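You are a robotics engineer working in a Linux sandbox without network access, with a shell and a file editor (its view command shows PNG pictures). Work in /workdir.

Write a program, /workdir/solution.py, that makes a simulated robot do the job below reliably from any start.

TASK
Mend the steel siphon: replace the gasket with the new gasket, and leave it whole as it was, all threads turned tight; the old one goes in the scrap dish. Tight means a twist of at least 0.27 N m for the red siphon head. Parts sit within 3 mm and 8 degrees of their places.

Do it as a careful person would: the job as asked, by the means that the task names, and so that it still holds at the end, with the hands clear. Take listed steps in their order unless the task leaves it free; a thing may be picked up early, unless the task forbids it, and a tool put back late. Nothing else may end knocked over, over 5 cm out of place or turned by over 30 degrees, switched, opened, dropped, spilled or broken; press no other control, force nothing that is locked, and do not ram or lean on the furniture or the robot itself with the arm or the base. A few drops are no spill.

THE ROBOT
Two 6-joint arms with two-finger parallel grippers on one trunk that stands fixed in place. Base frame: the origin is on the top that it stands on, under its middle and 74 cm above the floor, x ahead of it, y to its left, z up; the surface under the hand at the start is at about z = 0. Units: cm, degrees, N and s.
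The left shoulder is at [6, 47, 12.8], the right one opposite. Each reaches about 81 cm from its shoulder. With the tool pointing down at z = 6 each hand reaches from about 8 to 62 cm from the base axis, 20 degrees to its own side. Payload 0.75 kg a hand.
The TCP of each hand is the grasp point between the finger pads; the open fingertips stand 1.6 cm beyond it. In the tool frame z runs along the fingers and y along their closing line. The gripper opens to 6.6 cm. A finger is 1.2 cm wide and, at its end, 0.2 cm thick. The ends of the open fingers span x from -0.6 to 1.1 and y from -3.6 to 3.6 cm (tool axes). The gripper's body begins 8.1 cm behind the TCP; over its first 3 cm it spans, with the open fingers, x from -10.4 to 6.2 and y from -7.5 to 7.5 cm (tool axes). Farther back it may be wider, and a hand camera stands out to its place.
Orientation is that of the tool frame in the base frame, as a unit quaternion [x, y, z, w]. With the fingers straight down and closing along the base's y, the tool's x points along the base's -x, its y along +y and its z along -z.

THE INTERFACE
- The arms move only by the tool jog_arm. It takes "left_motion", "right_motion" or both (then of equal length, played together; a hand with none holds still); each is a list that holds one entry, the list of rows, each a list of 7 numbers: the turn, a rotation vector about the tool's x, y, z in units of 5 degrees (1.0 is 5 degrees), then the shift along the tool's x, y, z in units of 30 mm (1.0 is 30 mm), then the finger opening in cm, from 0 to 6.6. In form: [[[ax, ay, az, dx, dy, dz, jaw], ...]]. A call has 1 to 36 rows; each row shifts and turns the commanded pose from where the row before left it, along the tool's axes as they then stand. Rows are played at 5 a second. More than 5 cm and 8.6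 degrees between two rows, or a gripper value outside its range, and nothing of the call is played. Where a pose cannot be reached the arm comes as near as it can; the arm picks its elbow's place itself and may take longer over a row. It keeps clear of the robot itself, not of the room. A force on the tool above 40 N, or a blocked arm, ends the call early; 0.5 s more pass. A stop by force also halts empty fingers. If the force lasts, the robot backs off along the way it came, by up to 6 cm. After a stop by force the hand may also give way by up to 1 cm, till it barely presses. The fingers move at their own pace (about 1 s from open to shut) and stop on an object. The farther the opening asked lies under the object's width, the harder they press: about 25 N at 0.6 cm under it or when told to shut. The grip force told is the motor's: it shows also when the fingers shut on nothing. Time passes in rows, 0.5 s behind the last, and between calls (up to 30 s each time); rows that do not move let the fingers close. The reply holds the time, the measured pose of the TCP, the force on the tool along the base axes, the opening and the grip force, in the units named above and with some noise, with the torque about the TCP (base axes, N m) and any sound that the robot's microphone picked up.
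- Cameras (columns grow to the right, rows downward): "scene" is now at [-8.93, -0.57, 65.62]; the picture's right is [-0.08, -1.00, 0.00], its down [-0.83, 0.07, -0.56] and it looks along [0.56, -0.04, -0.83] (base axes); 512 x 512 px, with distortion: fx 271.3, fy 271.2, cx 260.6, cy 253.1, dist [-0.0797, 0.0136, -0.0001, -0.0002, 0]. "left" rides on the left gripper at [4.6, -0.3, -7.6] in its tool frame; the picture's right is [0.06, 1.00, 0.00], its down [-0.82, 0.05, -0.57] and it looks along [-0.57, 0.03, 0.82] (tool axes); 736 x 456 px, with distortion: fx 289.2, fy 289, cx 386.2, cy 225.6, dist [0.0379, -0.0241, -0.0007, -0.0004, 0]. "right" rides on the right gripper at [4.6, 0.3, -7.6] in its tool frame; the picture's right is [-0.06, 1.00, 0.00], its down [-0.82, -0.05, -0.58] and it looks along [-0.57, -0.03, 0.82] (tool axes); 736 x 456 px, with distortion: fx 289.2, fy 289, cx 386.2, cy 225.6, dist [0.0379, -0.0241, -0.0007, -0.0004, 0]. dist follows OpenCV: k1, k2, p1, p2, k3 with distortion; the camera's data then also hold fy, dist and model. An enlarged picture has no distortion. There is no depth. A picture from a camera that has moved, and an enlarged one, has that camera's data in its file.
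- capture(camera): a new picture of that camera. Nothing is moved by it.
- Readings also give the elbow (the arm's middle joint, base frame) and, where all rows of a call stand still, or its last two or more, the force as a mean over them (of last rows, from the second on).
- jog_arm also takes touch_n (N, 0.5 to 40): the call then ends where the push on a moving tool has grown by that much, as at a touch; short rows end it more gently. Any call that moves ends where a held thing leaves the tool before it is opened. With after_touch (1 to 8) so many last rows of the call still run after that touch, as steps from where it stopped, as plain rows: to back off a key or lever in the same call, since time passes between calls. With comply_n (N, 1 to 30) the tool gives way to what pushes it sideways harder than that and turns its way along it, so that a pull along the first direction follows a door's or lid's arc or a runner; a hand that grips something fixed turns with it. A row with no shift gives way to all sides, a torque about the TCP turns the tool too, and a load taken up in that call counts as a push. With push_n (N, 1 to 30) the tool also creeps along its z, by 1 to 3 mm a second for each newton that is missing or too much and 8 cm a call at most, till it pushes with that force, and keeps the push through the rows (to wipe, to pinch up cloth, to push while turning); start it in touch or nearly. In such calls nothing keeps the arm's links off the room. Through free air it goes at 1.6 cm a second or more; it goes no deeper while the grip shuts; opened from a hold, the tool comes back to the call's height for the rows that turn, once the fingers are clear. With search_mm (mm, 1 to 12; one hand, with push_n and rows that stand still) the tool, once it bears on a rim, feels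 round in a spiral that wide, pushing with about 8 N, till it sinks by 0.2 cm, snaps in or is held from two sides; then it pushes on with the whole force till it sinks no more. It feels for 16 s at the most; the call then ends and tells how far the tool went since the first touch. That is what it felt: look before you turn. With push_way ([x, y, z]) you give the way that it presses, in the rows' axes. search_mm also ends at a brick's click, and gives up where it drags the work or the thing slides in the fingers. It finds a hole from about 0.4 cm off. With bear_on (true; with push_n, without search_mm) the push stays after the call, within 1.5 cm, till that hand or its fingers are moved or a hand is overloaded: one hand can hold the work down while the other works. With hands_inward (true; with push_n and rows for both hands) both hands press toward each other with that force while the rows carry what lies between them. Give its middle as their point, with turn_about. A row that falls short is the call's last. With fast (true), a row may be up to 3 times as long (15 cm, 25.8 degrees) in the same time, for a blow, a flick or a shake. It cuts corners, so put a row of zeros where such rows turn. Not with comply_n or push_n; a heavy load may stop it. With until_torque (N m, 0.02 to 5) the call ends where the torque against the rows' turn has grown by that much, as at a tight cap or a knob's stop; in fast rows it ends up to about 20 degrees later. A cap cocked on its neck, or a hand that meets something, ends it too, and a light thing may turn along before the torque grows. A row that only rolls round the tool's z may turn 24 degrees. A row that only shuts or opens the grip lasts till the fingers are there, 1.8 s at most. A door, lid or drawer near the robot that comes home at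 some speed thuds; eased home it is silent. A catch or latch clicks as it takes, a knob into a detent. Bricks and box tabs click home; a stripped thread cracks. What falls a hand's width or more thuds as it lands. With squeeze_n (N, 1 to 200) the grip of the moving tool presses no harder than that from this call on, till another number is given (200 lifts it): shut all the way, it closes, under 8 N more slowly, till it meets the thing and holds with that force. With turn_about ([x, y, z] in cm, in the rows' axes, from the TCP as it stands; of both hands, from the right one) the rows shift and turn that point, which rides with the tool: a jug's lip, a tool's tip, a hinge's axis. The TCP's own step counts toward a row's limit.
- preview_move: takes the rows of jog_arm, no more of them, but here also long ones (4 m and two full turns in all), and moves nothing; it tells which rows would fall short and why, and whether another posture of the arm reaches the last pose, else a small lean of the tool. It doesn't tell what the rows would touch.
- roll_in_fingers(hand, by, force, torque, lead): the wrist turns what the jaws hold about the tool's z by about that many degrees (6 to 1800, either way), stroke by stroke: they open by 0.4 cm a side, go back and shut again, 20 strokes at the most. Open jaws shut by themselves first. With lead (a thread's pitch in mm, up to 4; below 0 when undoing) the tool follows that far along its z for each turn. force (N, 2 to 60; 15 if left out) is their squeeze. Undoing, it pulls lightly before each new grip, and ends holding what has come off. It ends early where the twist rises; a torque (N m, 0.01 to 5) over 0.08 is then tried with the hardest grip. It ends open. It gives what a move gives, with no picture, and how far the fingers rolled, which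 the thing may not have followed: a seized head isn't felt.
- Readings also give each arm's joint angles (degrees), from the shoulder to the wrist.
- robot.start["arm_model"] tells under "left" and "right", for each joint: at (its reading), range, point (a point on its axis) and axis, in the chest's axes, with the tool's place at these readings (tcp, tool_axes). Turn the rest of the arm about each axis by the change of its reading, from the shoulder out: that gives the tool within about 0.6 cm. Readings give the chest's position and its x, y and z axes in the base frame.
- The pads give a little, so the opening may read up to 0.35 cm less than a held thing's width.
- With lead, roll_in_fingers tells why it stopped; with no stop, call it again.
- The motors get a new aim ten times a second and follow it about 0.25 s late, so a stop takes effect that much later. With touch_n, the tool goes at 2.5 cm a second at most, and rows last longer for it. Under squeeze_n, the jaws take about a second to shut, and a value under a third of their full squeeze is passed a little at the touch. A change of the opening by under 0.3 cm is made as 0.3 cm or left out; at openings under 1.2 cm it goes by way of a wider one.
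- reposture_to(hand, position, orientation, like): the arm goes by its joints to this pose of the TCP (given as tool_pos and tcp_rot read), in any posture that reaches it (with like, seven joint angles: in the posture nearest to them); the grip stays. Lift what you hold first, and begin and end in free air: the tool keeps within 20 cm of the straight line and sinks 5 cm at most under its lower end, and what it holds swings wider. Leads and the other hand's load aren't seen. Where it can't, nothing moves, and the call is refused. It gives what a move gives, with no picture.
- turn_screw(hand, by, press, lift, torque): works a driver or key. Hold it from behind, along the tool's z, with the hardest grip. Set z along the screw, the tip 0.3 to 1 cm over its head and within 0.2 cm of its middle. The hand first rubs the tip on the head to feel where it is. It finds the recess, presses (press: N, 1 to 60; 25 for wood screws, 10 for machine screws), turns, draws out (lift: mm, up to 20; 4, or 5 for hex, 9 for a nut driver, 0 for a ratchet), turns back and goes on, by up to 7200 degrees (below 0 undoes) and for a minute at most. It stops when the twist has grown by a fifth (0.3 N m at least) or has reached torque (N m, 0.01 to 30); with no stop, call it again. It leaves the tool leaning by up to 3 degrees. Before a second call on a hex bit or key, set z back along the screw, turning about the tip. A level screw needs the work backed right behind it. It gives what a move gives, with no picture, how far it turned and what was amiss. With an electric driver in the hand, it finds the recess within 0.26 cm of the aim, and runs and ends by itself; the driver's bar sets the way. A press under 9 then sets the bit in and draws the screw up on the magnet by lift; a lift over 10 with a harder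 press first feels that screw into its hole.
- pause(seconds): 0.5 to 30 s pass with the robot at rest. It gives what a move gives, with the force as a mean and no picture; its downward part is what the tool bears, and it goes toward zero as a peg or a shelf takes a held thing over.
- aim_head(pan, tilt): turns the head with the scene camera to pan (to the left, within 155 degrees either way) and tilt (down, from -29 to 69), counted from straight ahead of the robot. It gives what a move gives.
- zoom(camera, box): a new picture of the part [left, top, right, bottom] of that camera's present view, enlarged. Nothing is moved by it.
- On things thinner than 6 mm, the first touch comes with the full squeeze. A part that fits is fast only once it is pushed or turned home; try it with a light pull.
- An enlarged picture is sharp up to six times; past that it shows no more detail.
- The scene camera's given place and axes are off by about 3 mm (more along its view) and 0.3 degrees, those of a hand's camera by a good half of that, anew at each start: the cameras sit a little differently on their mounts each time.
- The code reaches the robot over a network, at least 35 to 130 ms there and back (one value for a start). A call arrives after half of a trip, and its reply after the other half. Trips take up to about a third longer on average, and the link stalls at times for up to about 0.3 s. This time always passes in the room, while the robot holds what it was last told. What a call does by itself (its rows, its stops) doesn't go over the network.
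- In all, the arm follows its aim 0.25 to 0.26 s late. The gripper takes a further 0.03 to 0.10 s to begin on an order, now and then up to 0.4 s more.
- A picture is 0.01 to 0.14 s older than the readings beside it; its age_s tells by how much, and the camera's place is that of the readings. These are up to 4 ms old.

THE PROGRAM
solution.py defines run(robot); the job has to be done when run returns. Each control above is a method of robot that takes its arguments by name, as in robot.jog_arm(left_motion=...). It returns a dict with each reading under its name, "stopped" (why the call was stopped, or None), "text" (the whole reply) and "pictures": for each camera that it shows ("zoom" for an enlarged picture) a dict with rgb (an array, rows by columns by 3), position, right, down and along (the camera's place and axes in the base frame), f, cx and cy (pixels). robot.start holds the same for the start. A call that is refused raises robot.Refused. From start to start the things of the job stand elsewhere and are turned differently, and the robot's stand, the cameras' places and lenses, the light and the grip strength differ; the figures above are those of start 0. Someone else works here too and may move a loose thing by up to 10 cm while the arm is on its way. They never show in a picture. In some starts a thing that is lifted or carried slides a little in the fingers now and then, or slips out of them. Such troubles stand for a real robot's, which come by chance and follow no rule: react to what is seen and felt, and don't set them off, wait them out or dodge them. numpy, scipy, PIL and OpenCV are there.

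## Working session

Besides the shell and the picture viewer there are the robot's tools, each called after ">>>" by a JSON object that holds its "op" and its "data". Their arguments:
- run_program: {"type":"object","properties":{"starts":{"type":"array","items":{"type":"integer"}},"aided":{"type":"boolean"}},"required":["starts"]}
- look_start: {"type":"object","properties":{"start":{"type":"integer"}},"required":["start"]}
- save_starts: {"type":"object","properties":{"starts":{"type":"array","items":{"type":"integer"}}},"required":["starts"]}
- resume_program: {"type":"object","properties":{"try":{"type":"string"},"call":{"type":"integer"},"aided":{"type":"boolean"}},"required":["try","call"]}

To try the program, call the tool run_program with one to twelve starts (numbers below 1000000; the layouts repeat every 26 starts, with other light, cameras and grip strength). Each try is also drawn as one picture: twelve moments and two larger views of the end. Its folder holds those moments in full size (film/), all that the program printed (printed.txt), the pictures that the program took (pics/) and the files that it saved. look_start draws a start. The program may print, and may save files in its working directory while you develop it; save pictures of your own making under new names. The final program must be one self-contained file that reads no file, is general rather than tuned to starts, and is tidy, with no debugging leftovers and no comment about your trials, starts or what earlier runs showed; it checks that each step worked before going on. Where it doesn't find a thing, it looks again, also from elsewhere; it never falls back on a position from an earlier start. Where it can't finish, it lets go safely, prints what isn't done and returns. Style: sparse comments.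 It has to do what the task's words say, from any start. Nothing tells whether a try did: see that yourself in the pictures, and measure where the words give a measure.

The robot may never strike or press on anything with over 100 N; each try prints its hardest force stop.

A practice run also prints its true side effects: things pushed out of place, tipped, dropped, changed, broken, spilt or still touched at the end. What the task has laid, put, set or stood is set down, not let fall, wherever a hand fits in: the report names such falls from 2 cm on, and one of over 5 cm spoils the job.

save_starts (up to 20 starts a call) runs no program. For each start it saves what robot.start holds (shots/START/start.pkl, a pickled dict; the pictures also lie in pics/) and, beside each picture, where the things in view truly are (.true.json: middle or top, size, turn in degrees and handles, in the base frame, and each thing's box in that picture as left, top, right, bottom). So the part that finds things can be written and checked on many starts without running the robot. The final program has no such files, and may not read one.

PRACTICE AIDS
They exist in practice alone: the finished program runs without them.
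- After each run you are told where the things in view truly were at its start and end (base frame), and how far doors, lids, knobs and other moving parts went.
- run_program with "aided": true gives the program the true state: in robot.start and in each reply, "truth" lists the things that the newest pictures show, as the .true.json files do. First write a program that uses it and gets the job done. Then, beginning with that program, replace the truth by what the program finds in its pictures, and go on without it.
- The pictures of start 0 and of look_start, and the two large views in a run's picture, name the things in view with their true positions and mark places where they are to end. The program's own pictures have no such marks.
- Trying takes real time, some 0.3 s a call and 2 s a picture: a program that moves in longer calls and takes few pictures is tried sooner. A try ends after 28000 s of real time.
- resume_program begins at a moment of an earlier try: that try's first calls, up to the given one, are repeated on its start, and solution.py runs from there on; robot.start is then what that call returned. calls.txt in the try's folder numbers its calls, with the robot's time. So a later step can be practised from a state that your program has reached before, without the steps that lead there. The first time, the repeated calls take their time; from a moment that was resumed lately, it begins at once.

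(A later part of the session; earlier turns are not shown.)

```bash
cd /workdir; cat src/b_vis.py src/c_shapes.py
```

```text
# Weights of red, green and blue that make each material bright; at a border the earlier material is sought.
TINTS = {'brass': (0.5, 2.0, -2.5), 'white': (0, 0, 2.0), 'red': (1.5, -1.5, 0), 'black': (-0.5, -0.5, -0.5),
         'hole': (-0.7, -0.7, -0.7), 'wood': (2.5, 0, -2.5), 'blue': (-1.5, 0, 1.5), 'grey': (-0.6, -0.6, -0.6),
         'light': (0.33, 0.34, 0.33)}


def square(size):
    return np.ones((size, size), np.uint8)


class View:
    """A picture with its camera; the rows of R are right, down and along."""

    def __init__(self, picture):
        self.rgb = np.asarray(picture['rgb'])[..., :3]
        self.p = np.array(picture['position'], float)
        self.R = Rotation.from_matrix(np.array([picture[k] for k in ('right', 'down', 'along')], float)).as_matrix()
        self.f = np.array([picture['f'], picture.get('fy', picture['f'])], float)
        self.c = np.array([picture['cx'], picture['cy']], float) - 0.5
        self.dist = np.array(picture.get('dist', np.zeros(5)), float)
        self.size = np.array(self.rgb.shape[1::-1])
        self.smooth = cv2.GaussianBlur(self.rgb.astype(np.float32), (0, 0), 0.8)
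        few = self.smooth[::4, ::4].reshape(-1, 3)
        self.level = max(float(np.percentile(few.max(1), 85)), 40.0)
        self.table = np.median(few[few.max(1) > 0.7 * few.max(1).mean()], axis=0) + 1
        self.channels, self.arm, self.q, self.cover = {}, None, None, None

    def moved(self, p, R):
        view = copy(self)
        view.p, view.R = p, R
        return view

    def shifted(self, x):
        return self.moved(self.p + x[:3], self.R @ turn(x[3:6]).T)

    def seen_from(self, p, R):
        return self.moved((self.p - p) @ R, self.R @ R)

    def carried(self, p, R):
        return self.moved(p + R @ self.p, self.R @ R.T)

    def project(self, points):
        c = (np.asarray(points, float) - self.p) @ self.R.T
        z = np.maximum(c[..., 2], 1e-3)
        x, y = c[..., 0] / z, c[..., 1] / z
        k1, k2, p1, p2, k3 = self.dist
        r2 = np.minimum(x * x + y * y, 3.0)
        g = 1 + r2 * (k1 + r2 * (k2 + r2 * k3))
        u = x * g + 2 * p1 * x * y + p2 * (r2 + 2 * x * x)
        v = y * g + p1 * (r2 + 2 * y * y) + 2 * p2 * x * y
        return np.stack([u, v], -1) * self.f + self.c

    def rays(self, uv):
        K = np.array([[self.f[0], 0, self.c[0]], [0, self.f[1], self.c[1]], [0, 0, 1]])
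        flat = cv2.undistortPoints(np.asarray(uv, float).reshape(-1, 1, 2), K, self.dist).reshape(-1, 2)
        d = np.column_stack([flat, np.ones(len(flat))]) @ self.R
        return d / np.linalg.norm(d, axis=1, keepdims=True)

    def box(self, point, radius):
        """The part of the picture to enlarge for a look at what lies within `radius` of a point."""
        half = self.size * np.clip(radius * self.f[1] / norm(point - self.p) / self.size[1], 1 / 12, 0.5)
        middle = np.clip(self.project(point), half, self.size - half)
        return [int(round(c)) for c in (*(middle - half), *(middle + half))]

    def channel(self, stuff):
        if stuff not in self.channels:
            self.channels[stuff] = self.smooth @ np.array(TINTS[stuff], np.float32) / self.level
        return self.channels[stuff]

    def sample(self, stuff, uv):
        flat = np.asarray(uv, np.float32).reshape(-1, uv.shape[-2], 2)
        values = cv2.remap(self.channel(stuff), flat[..., 0], flat[..., 1], cv2.INTER_LINEAR, borderMode=cv2.BORDER_REPLICATE)
        return values.reshape(uv.shape[:-1])

    def shows(self, uv):
        """Which pixels lie in the picture and are not covered by the camera's own fingers."""
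        inside = np.all((uv >= 3) & (uv <= self.size - 4), axis=-1)
        if self.cover and inside.any():
            inside[inside] = stuff_at(*self.cover, uv[inside])[0] == ''
        return inside

    def mask(self, stuff):
        r, g, b = np.moveaxis(self.smooth / self.table, 2, 0)
        if stuff == 'hole':
            # A grey gasket looks like its own shadow, but for its dark bore.
            ring = cv2.morphologyEx(g, cv2.MORPH_CLOSE, square(int(1.6 * self.f[0] / self.p[2]) | 1))
            return (g < 0.66 * ring) & (ring > 0.15) & (ring < 0.75)
        return {'red': (g < 0.52 * r) & (r > 0.2),
                'blue': (b > 1.4 * r) & (b > 0.25),
                'wood': (b < 0.78 * r) & (g > 0.6 * r) & (g < 0.93 * r) & (r > 0.35),
                'black': np.maximum(r, b) < 0.33}[stuff]

    def blobs(self, stuff, height, least, most):
        """The middles of the patches of a colour whose area (in square cm) fits a thing at that height."""
        mask = cv2.morphologyEx(self.mask(stuff).astype(np.uint8), cv2.MORPH_CLOSE, square(3))
        if stuff != 'hole':
            mask = cv2.morphologyEx(mask, cv2.MORPH_OPEN, square(3))
        _, _, stats, middles = cv2.connectedComponentsWithStats(mask)
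        found = []
        for pixels, d in zip(stats[1:, 4], self.rays(middles)[1:]):
            far = (height - self.p[2]) / min(d[2], -1e-6)
            if 0 < far < 130 and least < pixels * (d @ self.R[2]) ** 3 * far ** 2 / self.f.prod() < most:
                found.append(self.p + far * d)
        return found


class Lathe:
    """A turned shape: (radius, height, material of the piece that starts there), bottom to top."""

    def __init__(self, *profile):
        self.rz = np.array([p[:2] for p in profile], float)
        self.stuff = [p[2] for p in profile[:-1]]
        self.middle = UP * self.rz[:, 1].mean()

    def points(self, s):
        i = s[:, 0].astype(int)
        r, z = (self.rz[i] + s[:, 1:2] * (self.rz[i + 1] - self.rz[i])).T
        return np.column_stack([r * np.cos(s[:, 2]), r * np.sin(s[:, 2]), z])

    def surface(self):
        return self.points(np.array([(i, t, a) for i, (start, end) in enumerate(zip(self.rz, self.rz[1:]))
                                     for t in np.arange(0, 1, 2 / norm(end - start))
                                     for a in np.arange(0, 6.2, 1.5 / max(start[0], end[0], 1))]))

    def borders(self, eye, step):
        """Places (piece, fraction, angle) on rims and flanks, and a neighbour of each along its line."""
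        places, beside = [], []
        distance, bearing = max(np.hypot(*eye[:2]), 1e-6), np.arctan2(eye[1], eye[0])
        for i, ((r0, z0), (r1, z1)) in enumerate(zip(self.rz, self.rz[1:])):
            if r0 > 0:
                a = np.linspace(0, 2 * np.pi, int(np.clip(2 * np.pi * r0 / step, 16, 90)), endpoint=False)
                places.append(np.column_stack([0 * a + i, 0 * a, a]))
                beside.append(places[-1] + [0, 0, 0.01])
            cosine = (r0 - (r1 - r0) / (z1 - z0) * (z0 - eye[2])) / distance if z1 != z0 else 1
            if abs(cosine) < 1:
                n = int(np.clip(np.hypot(r1 - r0, z1 - z0) / step, 1, 40))
                t = (np.arange(n) + 0.5) / n
                for side in (-1, 1):
                    places.append(np.column_stack([0 * t + i, t, 0 * t + bearing + side * np.arccos(cosine)]))
                    beside.append(places[-1] + [0, 0.01, 0])
        return np.vstack(places), np.vstack(beside)

    def cast(self, o, d):
        """The distance to the first hit of each ray, and the piece that it hits."""
        best, piece = np.full(len(d), np.inf), np.zeros(len(d), int)
        with np.errstate(all='ignore'):
            for i, ((r0, z0), (r1, z1)) in enumerate(zip(self.rz, self.rz[1:])):
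                if z1 == z0:
                    t = (z0 - o[2]) / d[:, 2]
                    r = np.hypot(o[0] + t * d[:, 0], o[1] + t * d[:, 1])
                    hits = [(t, (r - r0) * (r - r1) <= 0)]
                else:
                    k = (r1 - r0) / (z1 - z0)
                    r = r0 + k * (o[2] - z0)
                    a = d[:, 0] ** 2 + d[:, 1] ** 2 - (k * d[:, 2]) ** 2
                    b = d[:, :2] @ o[:2] - k * r * d[:, 2]
                    root = np.sqrt(b * b - a * (o[:2] @ o[:2] - r * r))
                    hits = [(t, (o[2] + t * d[:, 2] - z0) * (o[2] + t * d[:, 2] - z1) <= 0)
                            for t in ((-b - root) / a, (-b + root) / a)]
                for t, within in hits:
                    nearer = within & (t > 0) & (t < best)
                    best[nearer], piece[nearer] = t[nearer], i
        return best, piece


class Hull:
    """A convex shape of one material around the corners of some blocks (xs, ys, zs)."""

    def __init__(self, stuff, *blocks, hollow=False):
        self.hollow = hollow
        self.corners = np.array([(x, y, z) for xs, ys, zs in blocks for x in xs for y in ys for z in zs], float)
        self.stuff, self.hull, self.middle = [stuff], ConvexHull(self.corners), self.corners.mean(0)

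    def points(self, s):
        a, b = self.corners[s[:, 0].astype(int)], self.corners[s[:, 2].astype(int)]
        return a + s[:, 1:2] * (b - a)

    def edges(self, between, step):
        """Places (corner, fraction, corner) along the edges between a face and those of its neighbours that are marked."""
        places = []
        for i, k in zip(*np.nonzero(between)):
            a, b = np.delete(self.hull.simplices[i], k)
            n = int(np.clip(norm(self.corners[a] - self.corners[b]) / step, 1, 20))
            places += [(a, t, b) for t in (np.arange(n) + 0.5) / n]
        return np.array(places).reshape(-1, 3)

    def surface(self):
        normals = self.hull.equations[:, :3] @ [1, 2.3, 4.9]
        return np.vstack([self.corners, self.points(self.edges(normals[:, None] > normals[self.hull.neighbors] + 1e-6, 1.5))])

    def distance(self, points):
        """At most the distance from the nearest of the points."""
        return (points @ self.hull.equations[:, :3].T + self.hull.equations[:, 3]).max(1).min()

    def borders(self, eye, step):
        """Places on the silhouette, and a neighbour of each along its line."""
        facing = self.hull.equations @ np.append(eye, 1) > 0
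        places = self.edges(facing[:, None] & ~facing[self.hull.neighbors], step)
        return places, places + [0, 0.01, 0]

    def cast(self, o, d):
        slope = d @ self.hull.equations[:, :3].T
        with np.errstate(all='ignore'):
            t = -(self.hull.equations @ np.append(o, 1)) / slope
        near, far = np.where(slope < 0, t, -np.inf).max(1), np.where(slope >= 0, t, np.inf).min(1)
        return np.where((near > 0) & (near <= far), far if self.hollow else near, np.inf), np.zeros(len(d), int)


def stuff_at(view, bodies, uv):
    """The material that each pixel should show, and how far off it is. A body is (shape, place, axes)."""
    d = view.rays(uv)
    stuff, best = np.full(len(d), '', object), np.full(len(d), np.inf)
    for shape, p, axes in bodies:
        back = np.linalg.inv(axes)
        t, piece = shape.cast(back @ (view.p - p), d @ back.T)
        nearer = t < best
        stuff[nearer], best[nearer] = np.array(shape.stuff, object)[piece[nearer]], t[nearer]
    return stuff, best


class Outline:
    """The borders between materials that a view should show of some bodies, and where it does show them."""

    def __init__(self, view, bodies):
        found = []
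        for k, (shape, p, axes) in enumerate(bodies):
            if set(shape.stuff) == {'vague'}:
                continue
            eye = np.linalg.solve(axes, view.p - p)
            places, beside = shape.borders(eye, 7 * norm(eye - shape.middle) / view.f[0])
            local = shape.points(places)
            world = local @ axes.T + p
            uv = view.project(world)
            keep = view.shows(uv) & ((world - view.p) @ view.R[2] > 1)
            if not keep.any():
                continue
            local, world, uv = local[keep], world[keep], uv[keep]
            n = (view.project(shape.points(beside[keep]) @ axes.T + p) - uv)[:, ::-1] * [1, -1]
            n /= np.linalg.norm(n, axis=1, keepdims=True) + 1e-12
            (a, far_a), (b, far_b) = stuff_at(view, bodies, uv - 0.25 * n), stuff_at(view, bodies, uv + 0.25 * n)
            in_front = np.minimum(far_a, far_b) > np.linalg.norm(world - view.p, axis=1) - 0.6
            for i in np.nonzero((a != b) & (a != 'vague') & (b != 'vague') & in_front)[0]:
                stuff = next((s for s in TINTS if s in (a[i], b[i])), None)
                if stuff:
                    found.append((k, local[i], uv[i], n[i] if a[i] == stuff else -n[i], stuff, '' in (a[i], b[i])))
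        nothing = np.zeros(0, int), np.zeros((0, 3)), np.zeros((0, 2)), np.zeros((0, 2)), (), ()
        self.body, self.local, self.uv, self.normal, self.stuff, self.outer = map(np.array, zip(*found) if found else nothing)
        self.view, self.wanted = view, self.body

    def keep(self, which):
        for name in ('body', 'local', 'uv', 'normal', 'stuff', 'outer'):
            setattr(self, name, getattr(self, name)[which])
        return self

    def brightness(self, uv):
        """Samples each border's own channel at its row of pixels."""
        values = np.zeros(uv.shape[:2])
        for stuff in set(self.stuff):
            values[self.stuff == stuff] = self.view.sample(stuff, uv[self.stuff == stuff])
        return values

    def contrast(self, inside, outside):
        """Grey may be lighter than what lies behind it, or darker."""
        return np.where((self.stuff == 'grey')[:, None], abs(inside - outside), inside - outside)

    def best_shift(self, reach):
        """The shift in the picture that lays the whole outline on the strongest edges, and their strength."""
        step = max(reach / 20, 1.0)
        shifts = np.mgrid[-20:21, -20:21].reshape(2, -1).T * step
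        uv, across = self.uv[:, None] + shifts, (1.5 + step) * self.normal[:, None]
        drop = np.clip(self.contrast(self.brightness(uv - across), self.brightness(uv + across)), -0.1, 0.3).mean(0)
        best = np.argmax(drop * (1 - 0.15 * (shifts ** 2).sum(1) / (20 * step) ** 2))
        return shifts[best], drop[best]

    def seek(self, reach):
        """Moves each border to the nearest strong edge across it, and drops those that have none."""
        if not len(self.body):
            return self
        t = np.arange(-reach - 2, reach + 2.01, 0.5)
        lines = self.uv[:, None] + t[:, None] * self.normal[:, None]
        along = self.normal[:, None, ::-1] * [1, -1]
        level = sum(self.brightness(lines + k * along) for k in (-1.5, 0, 1.5)) / 3
        drop, t = self.contrast(level[:, :-4], level[:, 4:]), t[3:-3]
        peak = (drop[:, 1:-1] >= drop[:, :-2]) & (drop[:, 1:-1] >= drop[:, 2:])
        j = np.argmax(np.where(peak, np.minimum(drop[:, 1:-1], 0.3), 0) * np.exp(-0.5 * (t / reach) ** 2), axis=1)
        i = np.arange(len(j))
        before, top, after = drop[i, j], drop[i, j + 1], drop[i, j + 2]
        fine = 0.25 * np.clip((before - after) / np.minimum(before - 2 * top + after, -1e-6), -1, 1)
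        self.uv = self.uv + self.normal * (t[j] + fine)[:, None]
        dark_beyond = self.view.sample('light', self.uv + 2.5 * self.normal) < 0.25
        behind_robot = self.outer & ~np.isin(self.stuff, ('black', 'grey')) & dark_beyond
        self.wanted = self.body[~behind_robot]
        return self.keep((top > 0.06) & peak[i, j] & ~behind_robot & self.view.shows(self.uv))

    def world(self, bodies):
        points = np.zeros_like(self.local)
        for k, (_, p, axes) in enumerate(bodies):
            points[self.body == k] = self.local[self.body == k] @ axes.T + p
        return points

    def errors(self, view, bodies):
        return ((view.project(self.world(bodies)) - self.uv) * self.normal).sum(1)


def likeliest(errors, x, spread, noise, outlier):
    """Robust least squares; `spread` is how far each number is expected to lie from zero."""
    free = np.nonzero(spread)[0]
    x = x.copy()
    for _ in range(3):
        r = errors(x)
        J = np.column_stack([(errors(x + d) - r) / 1e-3 for d in 1e-3 * np.diag(spread)[free]])
        w = 1 / (noise ** 2 * (1 + (r / outlier) ** 2))
        curvature, slope = J.T @ (w[:, None] * J) + np.eye(len(free)), J.T @ (w * r) + x[free] / spread[free]
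        x[free] -= spread[free] * np.linalg.solve(curvature, slope)
    return x


def rough_fit(model, spread, groups, reach):
    """A first x, from sliding each group of bodies over each picture by up to `reach` cm."""
    x, marks = np.zeros(len(spread)), []
    for k, (view, bodies) in enumerate(model(x)):
        whole = Outline(view, bodies)
        for group in groups:
            outline = copy(whole).keep(np.isin(whole.body, group))
            if len(outline.uv) >= 8:
                middle = outline.world(bodies).mean(0)
                shift, strength = outline.best_shift(reach * view.f[0] / norm(middle - view.p))
                if strength > 0.08:
                    marks.append((k, outline, view.project(middle) + shift))

    def errors(x):
        scenes = model(x)
        return np.concatenate([scenes[k][0].project(o.world(scenes[k][1]).mean(0)) - uv for k, o, uv in marks])

    for outlier in (30, 10, 4) if marks else ():
        x = likeliest(errors, x, spread, 2.0, outlier)
    return x


def fit(model, spread, reaches=(12, 8, 5, 3), x=None):
    """Fits x so that the outlines of model(x) = [(view, bodies), ...] lie on the pictures' edges.

    Gives x and, for each body, how many places of its outline agree and how many were looked for.
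    """
    spread = np.asarray(spread, float)
    x = np.zeros(len(spread)) if x is None else x
    outlines = []

    def errors(x):
        return np.concatenate([o.errors(*scene) for o, scene in zip(outlines, model(x))])

    for reach in reaches:
        outlines = [Outline(*scene).seek(reach) for scene in model(x)]
        x = likeliest(errors, x, spread, max(0.9, reach / 4), max(0.6, reach / 5))
    agreeing = np.concatenate([o.body for o in outlines])[np.abs(errors(x)) < 1.5]
    wanted, count = np.concatenate([o.wanted for o in outlines]), max(len(bodies) for _, bodies in model(x))
    return x, np.bincount(agreeing, minlength=count), np.bincount(wanted, minlength=count)


def gasket_shape(stuff):
    return Lathe((0, 0, stuff), (1.08, 0, stuff), (1.25, 0.7, stuff), (1.85, 0.7, stuff), (1.85, 1.6, stuff),
                 (0.66, 1.6, 'hole'), (0.55, 1.45, 'hole'), (0.55, 0.1, 'hole'), (0, 0.1))


BOTTLE = [Lathe((0, 0, 'black'), (5.5, 0, 'black'), (5.5, 1.33, 'black'), (5.22, 1.5, 'steel'), (5.22, 12.3, 'steel'),
                (4.9, 13.6, 'steel'), (4.0, 14.8, 'steel'), (2.6, 16.0, 'steel'), (1.85, 16.6, 'steel'),
                (1.85, 18.5, 'steel'), (1.3, 18.5, 'black'), (1.3, 15, 'black'), (0, 15))]
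HEAD = [Lathe((0, 0, 'vague'), (2.1, 0, 'red'), (2.6, 0, 'red'), (2.6, 3.0, 'red'), (1.8, 4.4, 'red'), (1.8, 7.0, 'red'),
              (1.4, 7.4, 'red'), (0, 7.4)),
        Hull('grey', ([1.17], [-0.7, 0.7], [7.0, 7.55]), ([5.94], [-0.7, 0.7], [5.9, 6.22])),
        Hull('steel', ([-1.7, -4.6], [-0.52, 0.52], [5.07, 5.43]), ([-1.7, -4.6], [-0.2, 0.2], [4.78, 5.72])),
        Hull('vague', ([-4.6], [-0.6, 0.6], [4.5, 5.9]), ([-5.8], [-0.6, 0.6], [5.6]), ([-7.1], [-0.6, 0.6], [3, 4.4]))]
TUBE = [Lathe((0, -15, 'white'), (0.5, -15, 'white'), (0.5, 0, 'white'), (1.8, 0, 'white'), (1.8, 0.9, 'white'),
              (1.02, 0.9, 'brass'), (1.02, 2.2, 'brass'), (0.75, 2.2, 'vague'), (0.8, 4.4, 'vague'), (0, 4.4))]
STAND = [Lathe((0, 0, 'wood'), (4.45, 0, 'wood'), (4.45, 1.2, 'wood'), (1.5, 1.2, 'wood'), (1.5, 7.5, 'wood'), (0, 7.5))]
DISH = [Hull('blue', ([-6.5, 6.5], [-4.1, 4.1], [2.5]), ([-5.6, 5.6], [-5, 5], [2.5]),
             ([-6.25, 6.25], [-3.85, 3.85], [0]), ([-5.35, 5.35], [-4.75, 4.75], [0]), hollow=True)]
MAST = [Lathe((0, 0, 'vague'), (5.1, 0, 'vague'), (5.1, 5.5, 'vague'), (4.2, 6, 'vague'), (3.5, 10.5, 'vague'), (0, 10.5)),
        Hull('vague', ([-2.5, 2.3], [-2, 2], [9]), ([-18, -8], [-2.2, 2.2], [33])),
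        Hull('vague', ([-30, -16], [-2.5, 2.5], [33]), ([-24, -11], [-2.5, 2.5], [60]))]
ARM_BASE = Lathe((0, 0, 'vague'), (11, 0, 'vague'), (11, 2.5, 'vague'), (6.5, 2.5, 'vague'), (6.5, 18, 'vague'), (0, 18))

# A finger in the tool's frame, with its pad at y = 0, and the blocks of the gripper's body.
FINGER_TIP = Hull('black', ([-0.18, 0.80], [0, 0.2], [1.67]), ([-0.80, 1.84], [0, 0.65], [-2]))
FINGER_ROOT = Hull('vague', ([-1.0, 2.05], [-0.1, 0.95], [-1.7]), ([-2, 4], [-0.1, 5], [-6]))
FINGER_BULK = Hull('vague', ([-0.35, 0.95], [-0.12, 0.4], [1.85]), ([-0.95, 2.1], [-0.12, 1.2], [-2]),
                   ([-2.8, 3.2], [-0.12, 3.2], [-5]), ([-3, 3], [-0.12, 4.2], [-7.4]))
GRIPPER = [Hull('vague', ([-2.8, 2.8], [-7.5, 7.5], [-10.7, -8.1])), Hull('vague', ([0, 6.2], [-1.5, 1.5], [-9.6, -7.3])),
           Hull('vague', ([-11.3, -3], [-2.3, 2.3], [-14.6, -10.7])), Hull('vague', ([-3.3, 3.3], [-3.3, 3.3], [-23, -10.7]))]
LINK = Hull('vague', ([-3.2, 3.2], [-3.2, 3.2], [0, 32]))

RIM, SEAT, FLANGE, HEAD_TIGHT, HEAD_LOOSE = 18.5, 17.8, 19.4, 17.27, 18.17  # heights on the bottle
LABEL = 100  # degrees of the bottle's girth
DISH_FLOOR = 0.4
STANCES = (0, 101, -101, 180)  # degrees from upright at which the head can rest
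PITCH, THREAD = 0.3, 1080  # cm a turn, and degrees from tight to free


def fingers(gap, shape):
    return [(shape, np.array([0, side * gap / 2, 0]), np.diag([1.0, side, 1.0])) for side in (-1, 1)]


def surface(bodies):
    """Points on the surfaces of some bodies."""
    return np.vstack([shape.surface() @ axes.T + p for shape, p, axes in bodies])


class Thing:
    """A thing with its pose on the table, on another thing or in a hand."""

    def __init__(self, name, shapes, patch=None, yaws=(0,), width=0.0):
        self.name, self.shapes, self.patch, self.yaws, self.width = name, shapes, patch, yaws, width
        self.on, self.p, self.R, self.squash = None, None, EYE, EYE
        self.tip = 0  # degrees from upright at which it rests, and is carried
        self.round = len(yaws) == 1

    def frame(self, changes=()):
        """Its pose in the base frame, with `changes` made to it and to what carries it."""
        p, R = self.p, self.R
        if self in changes:
            p, R = p + changes[self][:3], turn(changes[self][3:]) @ R
        if self.on is None:
            return p, R
        origin, axes = self.on.frame(changes)
        return origin + axes @ p, axes @ R

    def adopt(self, change):
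        self.p, self.R = self.p + change[:3], turn(change[3:]) @ self.R

    def bodies(self, changes=()):
        p, R = self.frame(changes)
        return [(shape, p, R @ self.squash) for shape in self.shapes]

    def put(self, on, p, yaw=0.0, tip=0):
        self.on, self.p, self.tip, self.squash = on, np.array(p, float), tip, EYE
        self.R = self.resting(yaw)

    def lay(self, p, yaw, tip):
        """Has the head rest on its side or its top, with its middle over p."""
        self.put(None, p, yaw, tip)
        self.p += UP * (4 if tip == 180 else 2.45) - 3.5 * self.R[:, 2]

    def resting(self, yaw):
        return turn(UP * yaw) @ turn([self.tip, 0, 0])

    def play(self, distance):
        """How far its place and turn on the table may be off, in cm and degrees."""
        rocking = (0.2, 8, 8) if self.tip else (0, 0, 0)
        return distance, distance, *rocking, 0 if self.round else 15 * distance

    @property
    def at(self):
        return self.frame()[0]

    @property
    def yaw(self):
        return heading(self.frame()[1][:, 0])
```

```bash
cd /workdir; cat src/d_world.py; cat dev/mock.py; cat dev/picmap.py; cat dev/clean_tight.py
```

```text
LOOSE, STEADY = 1.0, 0.3  # how far a thing on the table may be from where it was seen
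SCENE = (0.2,) * 6
LEVEL_WRIST = (-80, -35)  # forearm roll and wrist bend for a level hand with its camera on top


class World:
    """Knows where the things are, measures them in pictures and finds free ways between them."""

    def __init__(self, robot):
        self.link = Link(robot)
        self.left, self.right = self.arms = self.link.arms
        self.bottle = Thing('bottle', BOTTLE, ('blue', 0, 5, 50))
        self.head = Thing('head', HEAD, ('red', 4, 12, 50), range(0, 360, 30), width=5.1)
        self.tube = Thing('dip tube', TUBE, width=3.5)
        self.old = Thing('old gasket', [gasket_shape('grey')], ('hole', 1.4, 0.3, 4), width=3.2)
        self.new = Thing('new gasket', [gasket_shape('red')], ('red', 1.2, 4, 20), width=3.2)
        self.stand = Thing('tube stand', STAND, ('wood', 2, 30, 120))
        self.dish = Thing('scrap dish', DISH, ('blue', 1.5, 70, 220), range(0, 180, 30))
        self.things = [self.bottle, self.head, self.tube, self.old, self.new, self.stand, self.dish]
        self.fixtures = [(shape, np.zeros(3), EYE) for shape in MAST]
        self.fixtures += [(ARM_BASE, arm.chain.points[0] * FLAT, EYE) for arm in self.arms]
        self.clutter = self.bare = self.hidden = np.zeros((0, 3))
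        self.tried = []
        self.scene, self.scene_error = View(robot.start['pictures']['scene']), np.zeros(3)

    def known(self):
        return [thing for thing in self.things if thing.p is not None]

    def overview(self, point=None, radius=14):
        """A picture of the scene camera, enlarged around a point if one is given."""
        view = self.link.picture('scene', None if point is None else self.scene.box(point, radius))
        view.p = view.p - self.scene_error
        if point is None:
            self.scene = view
        return view

    def match(self, views, things, sought, spreads, reach, guess=np.zeros(6)):
        """Fits the poses in `spreads` to pictures; gives their changes and the worst agreement among the sought.

        The search begins with the first sought thing shifted and turned by `guess`.
        """
        owners = [thing for thing in things for _ in thing.shapes]
        robot = {arm: arm.bodies(arm.q + arm.offsets, arm.gap) for arm in self.arms}
        covers = [[body for arm in self.arms if arm is not view.arm for body in robot[arm]] for view in views]
        guess = np.outer([owner is next(iter(sought)) for owner in spreads], guess)

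        def model(x):
            changes = dict(zip(spreads, guess + x.reshape(-1, 6)))
            bodies = [body for thing in things for body in thing.bodies(changes)]
            placed = [view.arm.placed(view, changes.get(view.arm, 0)) if view.arm
                      else view.shifted(changes.get(view, np.zeros(6))) for view in views]
            return [(view, bodies + cover) for view, cover in zip(placed, covers)]

        spread = np.concatenate(list(spreads.values()), dtype=float)
        groups = {thing: [k for k, owner in enumerate(owners) if owner is thing] for thing in things}
        x = rough_fit(model, spread, [groups[thing] for thing in things if thing in spreads], reach) if reach else None
        x, agreeing, wanted = fit(model, spread, x=x)
        agreement = min(agreeing[groups[thing]].sum() / max(wanted[groups[thing]].sum(), 14) for thing in sought)
        return dict(zip(spreads, guess + x.reshape(-1, 6))), agreement

    def gauge(self, views, sought, reach=1.0, least=0.55, guesses=(np.zeros(6),)):
        """Measures the sought things (thing: spread), and with them the arms' offsets."""
        spreads = {thing: thing.play(STEADY) for thing in self.known() if thing.on is None}
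        spreads.update({thing.on: thing.on.doubt() for thing in sought if thing.on in self.arms})
        for view in views:
            spreads[view.arm or view] = view.arm.doubt() if view.arm else SCENE
        best = None, 0
        for guess in guesses:
            match = self.match(views, self.known(), sought, {**spreads, **sought}, reach, guess)
            if best[0] is None or match[1] > best[1] + 0.03:
                best = match
            if best[1] > 0.78:
                break
        if best[1] < least:
            raise Miss(f'the {" and the ".join(thing.name for thing in sought)} did not show as expected')
        for owner, change in best[0].items():
            if owner not in views:
                owner.adopt(change)

    def spot(self, thing, view, within=np.inf):
        """Looks for a thing in one picture, up to some distance from its last place."""
        last, best, found = copy(thing), -np.inf, None
        others = [other for other in self.known() if other is not thing]
        tips = STANCES if thing is self.head and not thing.on else (0,)
        for p in [thing.p] if thing.on else self.candidates(thing, view, others):
            moved = 0 if last.p is None else norm(p - last.p)
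            for tip, yaw in product(tips, thing.yaws) if moved < within else ():
                if tip:
                    thing.lay(p, yaw, tip)
                else:
                    thing.put(thing.on, p, yaw)
                spreads = {thing: (0, 0, 0, 0, 0, 15), view: SCENE} if thing.on else {thing: thing.play(LOOSE)}
                changes, agreement = self.match([view], [thing] + others, [thing], spreads, 0 if thing.on else 2.5)
                agreement -= 0.12 * (thing is self.old or tip != 0)  # these are more easily mistaken
                score = agreement - 0.005 * min(moved, 10)
                if agreement > 0.7 and score > best:
                    thing.adopt(changes[thing])
                    best, found = score, copy(thing)
        kept = found or last
        thing.p, thing.R, thing.tip = kept.p, kept.R, kept.tip
        return found is not None

    def candidates(self, thing, view, others):
        """Places within reach where a patch of the thing's colour shows that nothing else accounts for."""
        view = view.arm.placed(view) if view.arm else view
        others = [other for other in others if other is not self.dish and other.on is not thing]
        bodies = self.fixtures + [body for other in others for body in other.bodies()]
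        bodies += [body for arm in self.arms for body in arm.bodies(arm.q + arm.offsets, arm.gap)]
        for patch in view.blobs(*thing.patch):
            p = patch * FLAT + UP * DISH_FLOOR * (thing is not self.dish and self.over_dish(patch))
            near = p[0] > -16 and abs(p[1]) < 60 and min(norm((p - arm.chain.shoulder) * FLAT) for arm in self.arms) < 72
            bare = not np.any(np.linalg.norm(self.clutter - p, axis=1) < 2)
            covered = stuff_at(view, bodies, view.project([patch]))[1][0] < norm(patch - view.p)
            apart = all(norm(p - other.p) > (6.8 if other is self.bottle else 3.2) for other in others if other.on is None)
            if near and bare and apart and not covered:
                yield p

    def over_dish(self, p):
        return self.dish.p is not None and bool(np.all(abs((p - self.dish.p) @ self.dish.R)[:2] < (6, 4.5)))

    def viewpoints(self):
        free = [arm for arm in self.arms if arm.held is not self.tube]
        for arm in free:
            self.rest(arm)
        yield self.overview()
        if self.bottle.p is not None:
            yield self.overview(self.bottle.p, 25)
        for arm in free:
            inward = -np.sign(arm.chain.shoulder[1])
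            for distance, azimuth in ((42, 45), (42, 75), (26, 75), (26, 30)):
                p = arm.chain.shoulder * FLAT + distance * toward(inward * azimuth) + UP * self.travel_height(arm)
                with suppress(Miss):
                    self.travel(arm, self.plan(arm, [(p, tool_axes(inward * azimuth))]))
                    yield arm.look()
            self.rest(arm)

    def find(self, thing):
        """Looks for a thing with the scene camera, and then from above with the hands' cameras."""
        for view in self.viewpoints():
            if self.spot(thing, view):
                if view.arm:
                    with suppress(Miss):
                        self.gauge([view], {thing: thing.play(3 * LOOSE)}, 4)
                    self.rest(view.arm)
                return
        raise Miss(f'the {thing.name} was not found')

    def look_round(self):
        """Notes what has been moved on the table; gives the things that were seen."""
        view, seen = self.overview(), []
        for thing in self.known():
            if thing.on is None:
                agreement = self.match([view], self.known(), [thing], {thing: thing.play(STEADY), view: SCENE}, 0)[1]
                if agreement > 0.7 or self.spot(thing, view, 16):
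                    seen.append(thing)
        return seen

    def sight_bottle(self, spread):
        """A close view of the bottle from the scene camera, and how far from its known place it shows there."""
        view = self.overview(self.bottle.p + UP * 8)
        changes, agreement = self.match([view], self.known(), [self.bottle], {self.bottle: spread, view: SCENE}, 2.0)
        if agreement < 0.4:
            raise Miss('the bottle did not show as expected')
        return view.shifted(changes[view]), changes[self.bottle][:3]

    def align_scene(self):
        """Shifts the scene camera, and what it has found, to agree with where a hand has measured the bottle."""
        shift = self.sight_bottle(self.bottle.play(LOOSE))[1]
        self.scene_error = self.scene_error + shift
        for thing in self.known():
            if thing.on is None and thing is not self.bottle:
                thing.p = thing.p - shift

    def bottle_lifted(self):
        """Whether the bottle has come up with what was lifted off it."""
        return self.sight_bottle((0.15, 0.15, 2, 0, 0, 0))[1][2] > 1.2

    def neck_empty(self):
        """Whether the bottle's mouth shows dark inside its rim, as it does without a gasket."""
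        view, shift = self.sight_bottle(self.bottle.play(LOOSE))
        circle = np.array([toward(angle) for angle in range(0, 360, 15)])
        uv = view.project(self.bottle.p + shift + UP * RIM + np.multiply.outer([0.9, 1.6], circle))
        mouth, rim = np.median(view.sample('light', uv), axis=1)
        return mouth < 0.55 * rim

    def label_heading(self):
        """Which way the bottle's label faces; a hand may hide one end of it."""
        view, shift = self.sight_bottle(self.bottle.play(LOOSE))
        view = view.moved(view.p - shift, view.R)
        angles = heading(view.p - self.bottle.p) + np.arange(-70, 71)
        points = [[self.bottle.p + 5.22 * toward(angle) + UP * z for z in np.arange(5, 10, 0.25)] for angle in angles]
        u, v = np.clip(view.project(points).round().astype(int), 0, view.size - 1).T
        blue, seen = view.mask('blue')[v, u].mean(0) > 0.25, view.mask('black')[v, u].mean(0) < 0.3
        middles = np.arange(angles[0] - 30, angles[-1] + 30)
        misfit = ((abs(angles - middles[:, None]) < LABEL / 2) != blue) @ seen.astype(int)
        best = middles[misfit <= misfit.min() + 1]
        if (blue & seen).sum() < 20 or np.ptp(best) > 12:
            raise Miss("the bottle's label did not show")
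        return best.mean()

    def map_table(self, view):
        """Notes where the table is seen to be bare, where something unknown stands, and what the siphon hides."""
        light = view.smooth.mean(2)
        dark = (view.smooth / view.table).max(2) < 0.5
        robot = cv2.dilate(cv2.morphologyEx(dark.astype(np.uint8), cv2.MORPH_OPEN, square(7)), square(17)) > 0
        edges = cv2.erode(light, square(5)) < 0.72 * cv2.dilate(light, square(5))
        lines = light < 0.87 * cv2.morphologyEx(light, cv2.MORPH_CLOSE, square(7))
        edges, lines = (cv2.dilate(mask.astype(np.uint8), square(7)) > 0 for mask in (edges, lines))
        cells = np.mgrid[-12:66:1.5, -66:72:1.5, 0:1].reshape(3, -1).T
        uv = view.project(cells)
        near = np.vstack([np.zeros(2)] + [size * toward(angle)[:2] for size in (4, 8, 12) for angle in range(0, 360, 45)])
        behind = {thing: np.any([stuff_at(view, thing.bodies(), uv + d)[0] != '' for d in near], axis=0)
                  for thing in self.known()}
        u, v = np.clip(uv.round().astype(int), 0, view.size - 1).T
        unseen = robot[v, u] | ~view.shows(uv) | np.any(list(behind.values()), axis=0)
        self.clutter, self.bare = cells[lines[v, u] & ~unseen], cells[~edges[v, u] & ~unseen]
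        self.hidden = cells[(behind[self.bottle] | behind[self.head]) & (cells[:, 0] > self.bottle.p[0] + 8)]

    def obstacles(self, arm, ignored=()):
        """Points on everything that an arm has to keep clear of."""
        others = [other for other in self.arms if other not in (arm, *ignored)]
        bodies = self.fixtures + [body for other in others for body in other.bodies(other.q + other.offsets, other.gap)]
        bodies += [body for thing in self.known() if thing not in ignored and thing.on is not arm for body in thing.bodies()]
        return np.vstack([surface(bodies)] + [self.clutter + UP * z for z in (2, 8, 14, 20, 26)])

    @staticmethod
    def clearance(arm, q, gap, points):
        bodies = arm.bodies(q, gap)[:-1]
        over_table = min((shape.corners @ axes.T + p)[:, 2].min() for shape, p, axes in bodies[2:])
        points = points[np.linalg.norm(points - bodies[0][1], axis=1) < 45]
        return min(over_table + 0.5, *(shape.distance((points - p) @ axes) for shape, p, axes in bodies))

    def plan(self, arm, poses, ignored=(), gap=OPEN, watched=None, least=0.8):
        """The true joint angles for the best of some poses: roomy, upright, and leaving a point in the scene camera's view."""
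        points, ranked, best = self.obstacles(arm, ignored), [], (-np.inf, None)
        for p, R in poses:
            q = arm.chain.posture(p, R)
            if q is None or abs(q[3]) > 95 or q[4] < 15 or abs(q[5]) > (135 if R[2, 2] < -0.72 else 162):
                continue
            cost = abs(q[5]) / 120 + abs(q[3]) / 60 + 5 * np.sqrt(max(1 + R[2, 2], 0))
            if watched is not None:
                uv = self.scene.project([watched + 2 * toward(angle) + UP * z for angle in range(0, 360, 60) for z in (-2, 0, 2)])
                cost += 4 * np.mean(stuff_at(self.scene, arm.bodies(arm.backed(q, 2), gap), uv)[0] != '')
            room = self.clearance(arm, q, gap, points)
            if room > least:
                ranked.append((min(room, 3.5) - cost, cost, q))
        for score, cost, q in sorted(ranked, key=lambda entry: -entry[0]):
            if score <= best[0]:
                break
            above = arm.backed(q, 6)
            way = [q, arm.backed(q, 3)] + [arm.raised(above, z) for z in np.linspace(0, self.travel_height(arm), 8)]
            way += list(np.linspace(way[-1], self.folded(arm), 21)[1:5])
            room = min(self.clearance(arm, step, gap, points) for step in way)
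            if room > least and min(room, 3.5) - cost > best[0]:
                best = min(room, 3.5) - cost, q
        if best[1] is None:
            raise Miss(f'the {arm.side} hand has no free way to its goal')
        return best[1]

    def free_places(self, arm, takers, room):
        """Bare places on the table, those with most room and in easy reach of the takers first."""
        x, y, _ = self.bare.T
        cells = self.bare[(x > -4) & (x < self.bottle.p[0] + 8) & (abs(y) < 50)]
        points = np.vstack([self.obstacles(arm), self.hidden])
        free = KDTree(points[points[:, 2] < 19, :2]).query(cells[:, :2])[0]
        score = np.minimum(free, room) - 0.4 * np.maximum(4 - cells[:, 0], 0)
        for taker in takers:
            distance = np.linalg.norm((cells - taker.chain.shoulder) * FLAT, axis=1)
            easy = 42 if len(takers) == 1 else 52
            score -= (0.4 if taker is arm else 0.2) * np.maximum(distance - easy, 0) + 0.4 * np.maximum(28 - distance, 0)
        score -= 0.02 * np.linalg.norm(cells - self.bottle.p, axis=1) + 100 * (free < 0.55 * room)
        for place in self.tried:
            score -= 5 * (np.linalg.norm(cells - place, axis=1) < 8)
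        for _ in range(12):
            if score.max() < -50:
                break
            place = cells[np.argmax(score)]
            yield place
            score[np.linalg.norm(cells - place, axis=1) < 3.5] = -100

    def travel_height(self, arm):
        return 31 + 6 * (arm.held is self.head and self.head.R[2, 2] > -0.8)  # held aslant, the head swings low

    def travel(self, arm, q):
        """Goes up, over everything and down to the true joint angles q."""
        height = self.travel_height(arm)
        start, end = arm.raised(arm.aim + arm.offsets, height), arm.raised(q, height)
        arm.line(*arm.chain.pose(start))
        if start[4] * end[4] < 0:
            # Rows cannot take the wrist through its straight posture.
            level, down = self.folded(arm, True), self.folded(arm)
            for via in [level, 0.45 * level + 0.55 * down, down][::int(np.sign(end[4]))]:
                (arm.swing if via[4] * arm.aim[4] > 0 else arm.reposture)(via - arm.offsets)
        arm.swing(end - arm.offsets)
        arm.line(*arm.chain.pose(q))

    @staticmethod
    def folded(arm, level=False):
        """The arm's place of rest ahead of its shoulder, with the hand pointing down or level."""
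        p = arm.chain.shoulder * FLAT + UP * 34
        if level:
            return arm.chain.posture(p + 38 * toward(15), tool_axes(40, 15, 180), LEVEL_WRIST)
        return arm.chain.posture(p + 24 * toward(0), tool_axes(0))

    def go(self, arm, q):
        if np.abs(q - arm.aim - arm.offsets).max() > 5:
            self.travel(arm, q)

    def rest(self, arm):
        self.go(arm, self.folded(arm))
"""Kinematic mock with an ideal 'vision', to exercise the Python paths: python3 dev/mock.py start [fail probability] [seed]"""
import sys,pickle,os,random,json
import numpy as np
start=int(sys.argv[1]); PF=float(sys.argv[2]) if len(sys.argv)>2 else 0; random.seed(int(sys.argv[3]) if len(sys.argv)>3 else 0)
text=open('/workdir/solution.py').read()
cut=text.index('import time as _time') if 'import time as _time' in text else len(text)
ns={}; exec(compile(text[:cut],'solution.py','exec'),ns); globals().update({k:v for k,v in ns.items() if k[0]!='_'})
os.makedirs('/tmp/mock',exist_ok=True); os.chdir('/tmp/mock')
S=pickle.load(open(f'/workdir/shots/{start}/start.pkl','rb'))
J={}
_init=Job.__init__
def init(self,r): _init(self,r); J['j']=self
Job.__init__=init
Arm.lead=lambda s,q: np.zeros(6)
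Arm.calibrate_camera=lambda s: None
real_match=World.match; phase={'real':True}
def match(self,views,things,sought,spreads,reach,*a):
    if phase['real']: return real_match(self,views,things,sought,spreads,reach,*a)
    for t in sought: assert t in things,t.name
    for t in things: t.bodies({o:np.zeros(6) for o in spreads})
    return {o:np.zeros(6) for o in spreads},(0.2 if random.random()<PF else 0.9)
World.match=match
_map=World.map_table
def mp(self,v): _map(self,v); phase['real']=False
World.map_table=mp
def label(self): return 180.0
World.label_heading=label
def empty(s):
    if s.old.on is s.bottle or s.new.on is s.bottle: return random.random()<PF
    return random.random()<0.5
World.neck_empty=empty
World.align_scene=lambda s: None
World.bottle_lifted=lambda s: random.random()<PF
_blobs=View.blobs
View.blobs=lambda s,*a: _blobs(s,*a) if phase['real'] else [J['j'].dish.p+9*(random.random()<PF)]
_spot=World.spot
def spot(self,thing,view,*a):
    if phase['real']: return _spot(self,thing,view,*a)
    if thing.on and thing is self.head and J.get('head') is False: return False
    if thing.p is None:
        if J.setdefault(thing.name,random.random()<0.5): return False
        thing.put(None,[14+random.random()*3,-3 if thing is self.old else 20,0])
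        if thing is self.head and random.random()<0.7:
            thing.lay(thing.p,random.random()*360,random.choice(STANCES[1:])); print('HEAD LIES',thing.tip)
    return random.random()>(0.5 if thing.on else PF)
World.spot=spot
class Rb:
    class Refused(Exception): pass
    start=S; clock=0; n=0
    def __init__(s):
        s.ch={a:Chain(S['arm_model'][a],np.array(S['chest position'],float)) for a in ('left','right')}
        s.cmd={a:(np.array(S[a+'_tool_pos'],float),Rotation.from_quat(S[a+'_tcp_rot']).as_matrix()) for a in s.ch}
        s.q={a:s.ch[a].solve(*s.cmd[a],np.array(S[a+'_joint angles'])[s.ch[a].live]) for a in s.ch}
        s.gap={a:6.6 for a in s.ch}; s.cam={a:View(S['pictures'][a]).seen_from(*s.cmd[a]) for a in s.ch}
    def reply(s,stopped=None):
        r={'stopped':stopped,'text':'','clock':s.clock}; j=J['j']
        for a,c in s.ch.items():
            p,R=c.pose(s.q[a]); q=np.zeros(7); q[c.live]=s.q[a]
            tw=0.15+max(0,(30-j.undone)*0.014) if j.mark is not None else 0
            r.update({a+'_tool_pos':p,a+'_tcp_rot':Rotation.from_matrix(R).as_quat(),a+'_joint angles':q,a+'_finger_gap':s.gap[a],a+'_moment':[0,0,tw],a+'_gripper_force':0,a+'_ft_force':[0,0,0]})
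        return r
    def jog_arm(s,left_motion=None,right_motion=None,**k):
        a='left' if left_motion else 'right'; rows=(left_motion or right_motion)[0]; j=J['j']; arm=j.left if a=='left' else j.right
        assert 1<=len(rows)<=36; s.clock+=0.2*len(rows)+0.6; s.n+=1
        for r in rows:
            lim=3 if k.get('fast') else 1
            assert norm(r[:3])*5<=8.6*lim and norm(r[3:6])*3<=5*lim and 0<=r[6]<=6.6,r
            p,R=s.cmd[a]; p,R=s.cmd[a]=p+R@np.array(r[3:6])*3,R@turn(np.array(r[:3])*5)
            if arm.held and arm.load.any() and arm.held is j.old: p=p+UP
            if arm.held:
                floor=arm.held.rest_z if hasattr(arm.held,'rest_z') else 0
                if arm.held is j.tube: floor=FLANGE
                if arm.held.tip: floor=3.1
                p=p+UP*max(0,floor-(p+R@arm.held.p)[2])
            s.q[a]=s.ch[a].solve(p,R,s.q[a])
            if norm(s.ch[a].pose(s.q[a])[0]-p)>0.5: print('UNREACHED',a,p)
            if r[6]>0: s.gap[a]=r[6]
            elif s.gap[a]>0.5 and not arm.held and s.prev.get(a,1)>0:
                t=min(j.known(),key=lambda t: norm(t.at+UP*(4 if t is j.head else 1)-p)+99*(t.width==0)); s.gap[a]=t.width if random.random()>PF else 0
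            s.prev[a]=r[6]
        if arm.held is j.head and os.environ.get('DROP') and J.setdefault('n',[0]).__iadd__([0]).__len__()==int(os.environ['DROP']): s.gap[a]=0; J['head']=False; return s.reply('left the tool')
        if arm.held and random.random()<PF/float(os.environ.get('SL',10)): s.gap[a]=0; return s.reply('left the tool')
        if random.random()<PF/30: s.cmd[a]=s.ch[a].pose(s.q[a]); return s.reply('force')
        return s.reply()
    prev={}
    def reposture_to(s,hand,position,orientation,like):
        s.cmd[hand]=np.array(position),Rotation.from_quat(orientation).as_matrix(); s.q[hand]=s.ch[hand].solve(*s.cmd[hand],np.array(like)[s.ch[hand].live]); s.clock+=2
        return s.reply()
    def aim_head(s,**k): return s.reply()
    def pause(s,**k): return s.reply()
    def capture(s,camera,box=None):
        d=dict(S['pictures'][camera])
        if camera!='scene':
            v=s.cam[camera].carried(*s.ch[camera].pose(s.q[camera])); d.update(position=v.p,right=v.R[0],down=v.R[1],along=v.R[2])
        if box is not None: assert 0<=box[0]<box[2]<=d['rgb'].shape[1] and 0<=box[1]<box[3]<=d['rgb'].shape[0],box
        return {'pictures':{camera:d,'zoom':d}}
    zoom=capture
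if cut<len(text): exec(compile('\n'*text[:cut].count('\n')+text[cut:],'solution.py','exec'),ns)
r=Rb(); ns['run'](r); print('clock',round(r.clock),'jogs',r.n,[a.held and a.held.name for a in J['j'].arms])
import glob,sys
def picmap(name):
    calls=[l.split() for l in open(f'/workdir/runs/{name}/calls.txt')]
    pc=[(int(c[0]),float(c[1])) for c in calls if c[3] in('capture','zoom')]
    fs=sorted(glob.glob(f'/workdir/runs/{name}/pics/*.png'))[3:]
    return [(c,t,f) for (c,t),f in zip(pc,fs)]
if __name__=='__main__':
    a,b=map(int,sys.argv[2:4])
    print(' '.join(f"{c}@{t:.0f}:{f.split('/')[-1][:-4]}" for c,t,f in picmap(sys.argv[1]) if a<=c<=b))
exec(open('/workdir/dev/t.py').read())
# start: (bottle x, y, true head yaw at the end)
T={118:(20.6,5,-92),119:(25.6,10,-90),120:(25.6,10,-89),121:(20.6,10,-103),122:(20.6,0,-93),123:(30.6,5,-74),124:(20.6,10,-92),125:(25.6,5,-79),126:(25.6,5,-90),127:(20.6,10,-86),128:(20.6,10,-84),129:(20.6,10,-77)}
S=pickle.load(open('/workdir/shots/0/start.pkl','rb'))
class Rb: Refused=KeyError; start=S
ims=[]
for s,(x,y,yaw) in T.items():
    fs=sorted(glob.glob(f'/workdir/runs/046_start{s}/pics/*.png'))
    zs=[f for a,f in zip(fs,fs[1:]) if a.endswith('_left.png') and f.endswith('_zoom.png')]
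    last_left=max(f for f in fs if f.endswith('_left.png'))
    out=[]
    for f in (zs[0],zs[-1]):
        j=Job(Rb)
        for a in j.arms: a.q=a.aim=j.folded(a)
        j.bottle.put(None,[x,y,0]); v=load(f); j.overview=lambda *a,v=v: copy(v)
        try: out.append(j.label_heading()%360)
        except Miss: out.append(np.nan)
    print(s,'label %.0f -> %.0f'%tuple(out),'head %+d'%(yaw+90),'short of the first tight angle by %+.0f deg'%((yaw+90)-(out[1]-out[0])))
```

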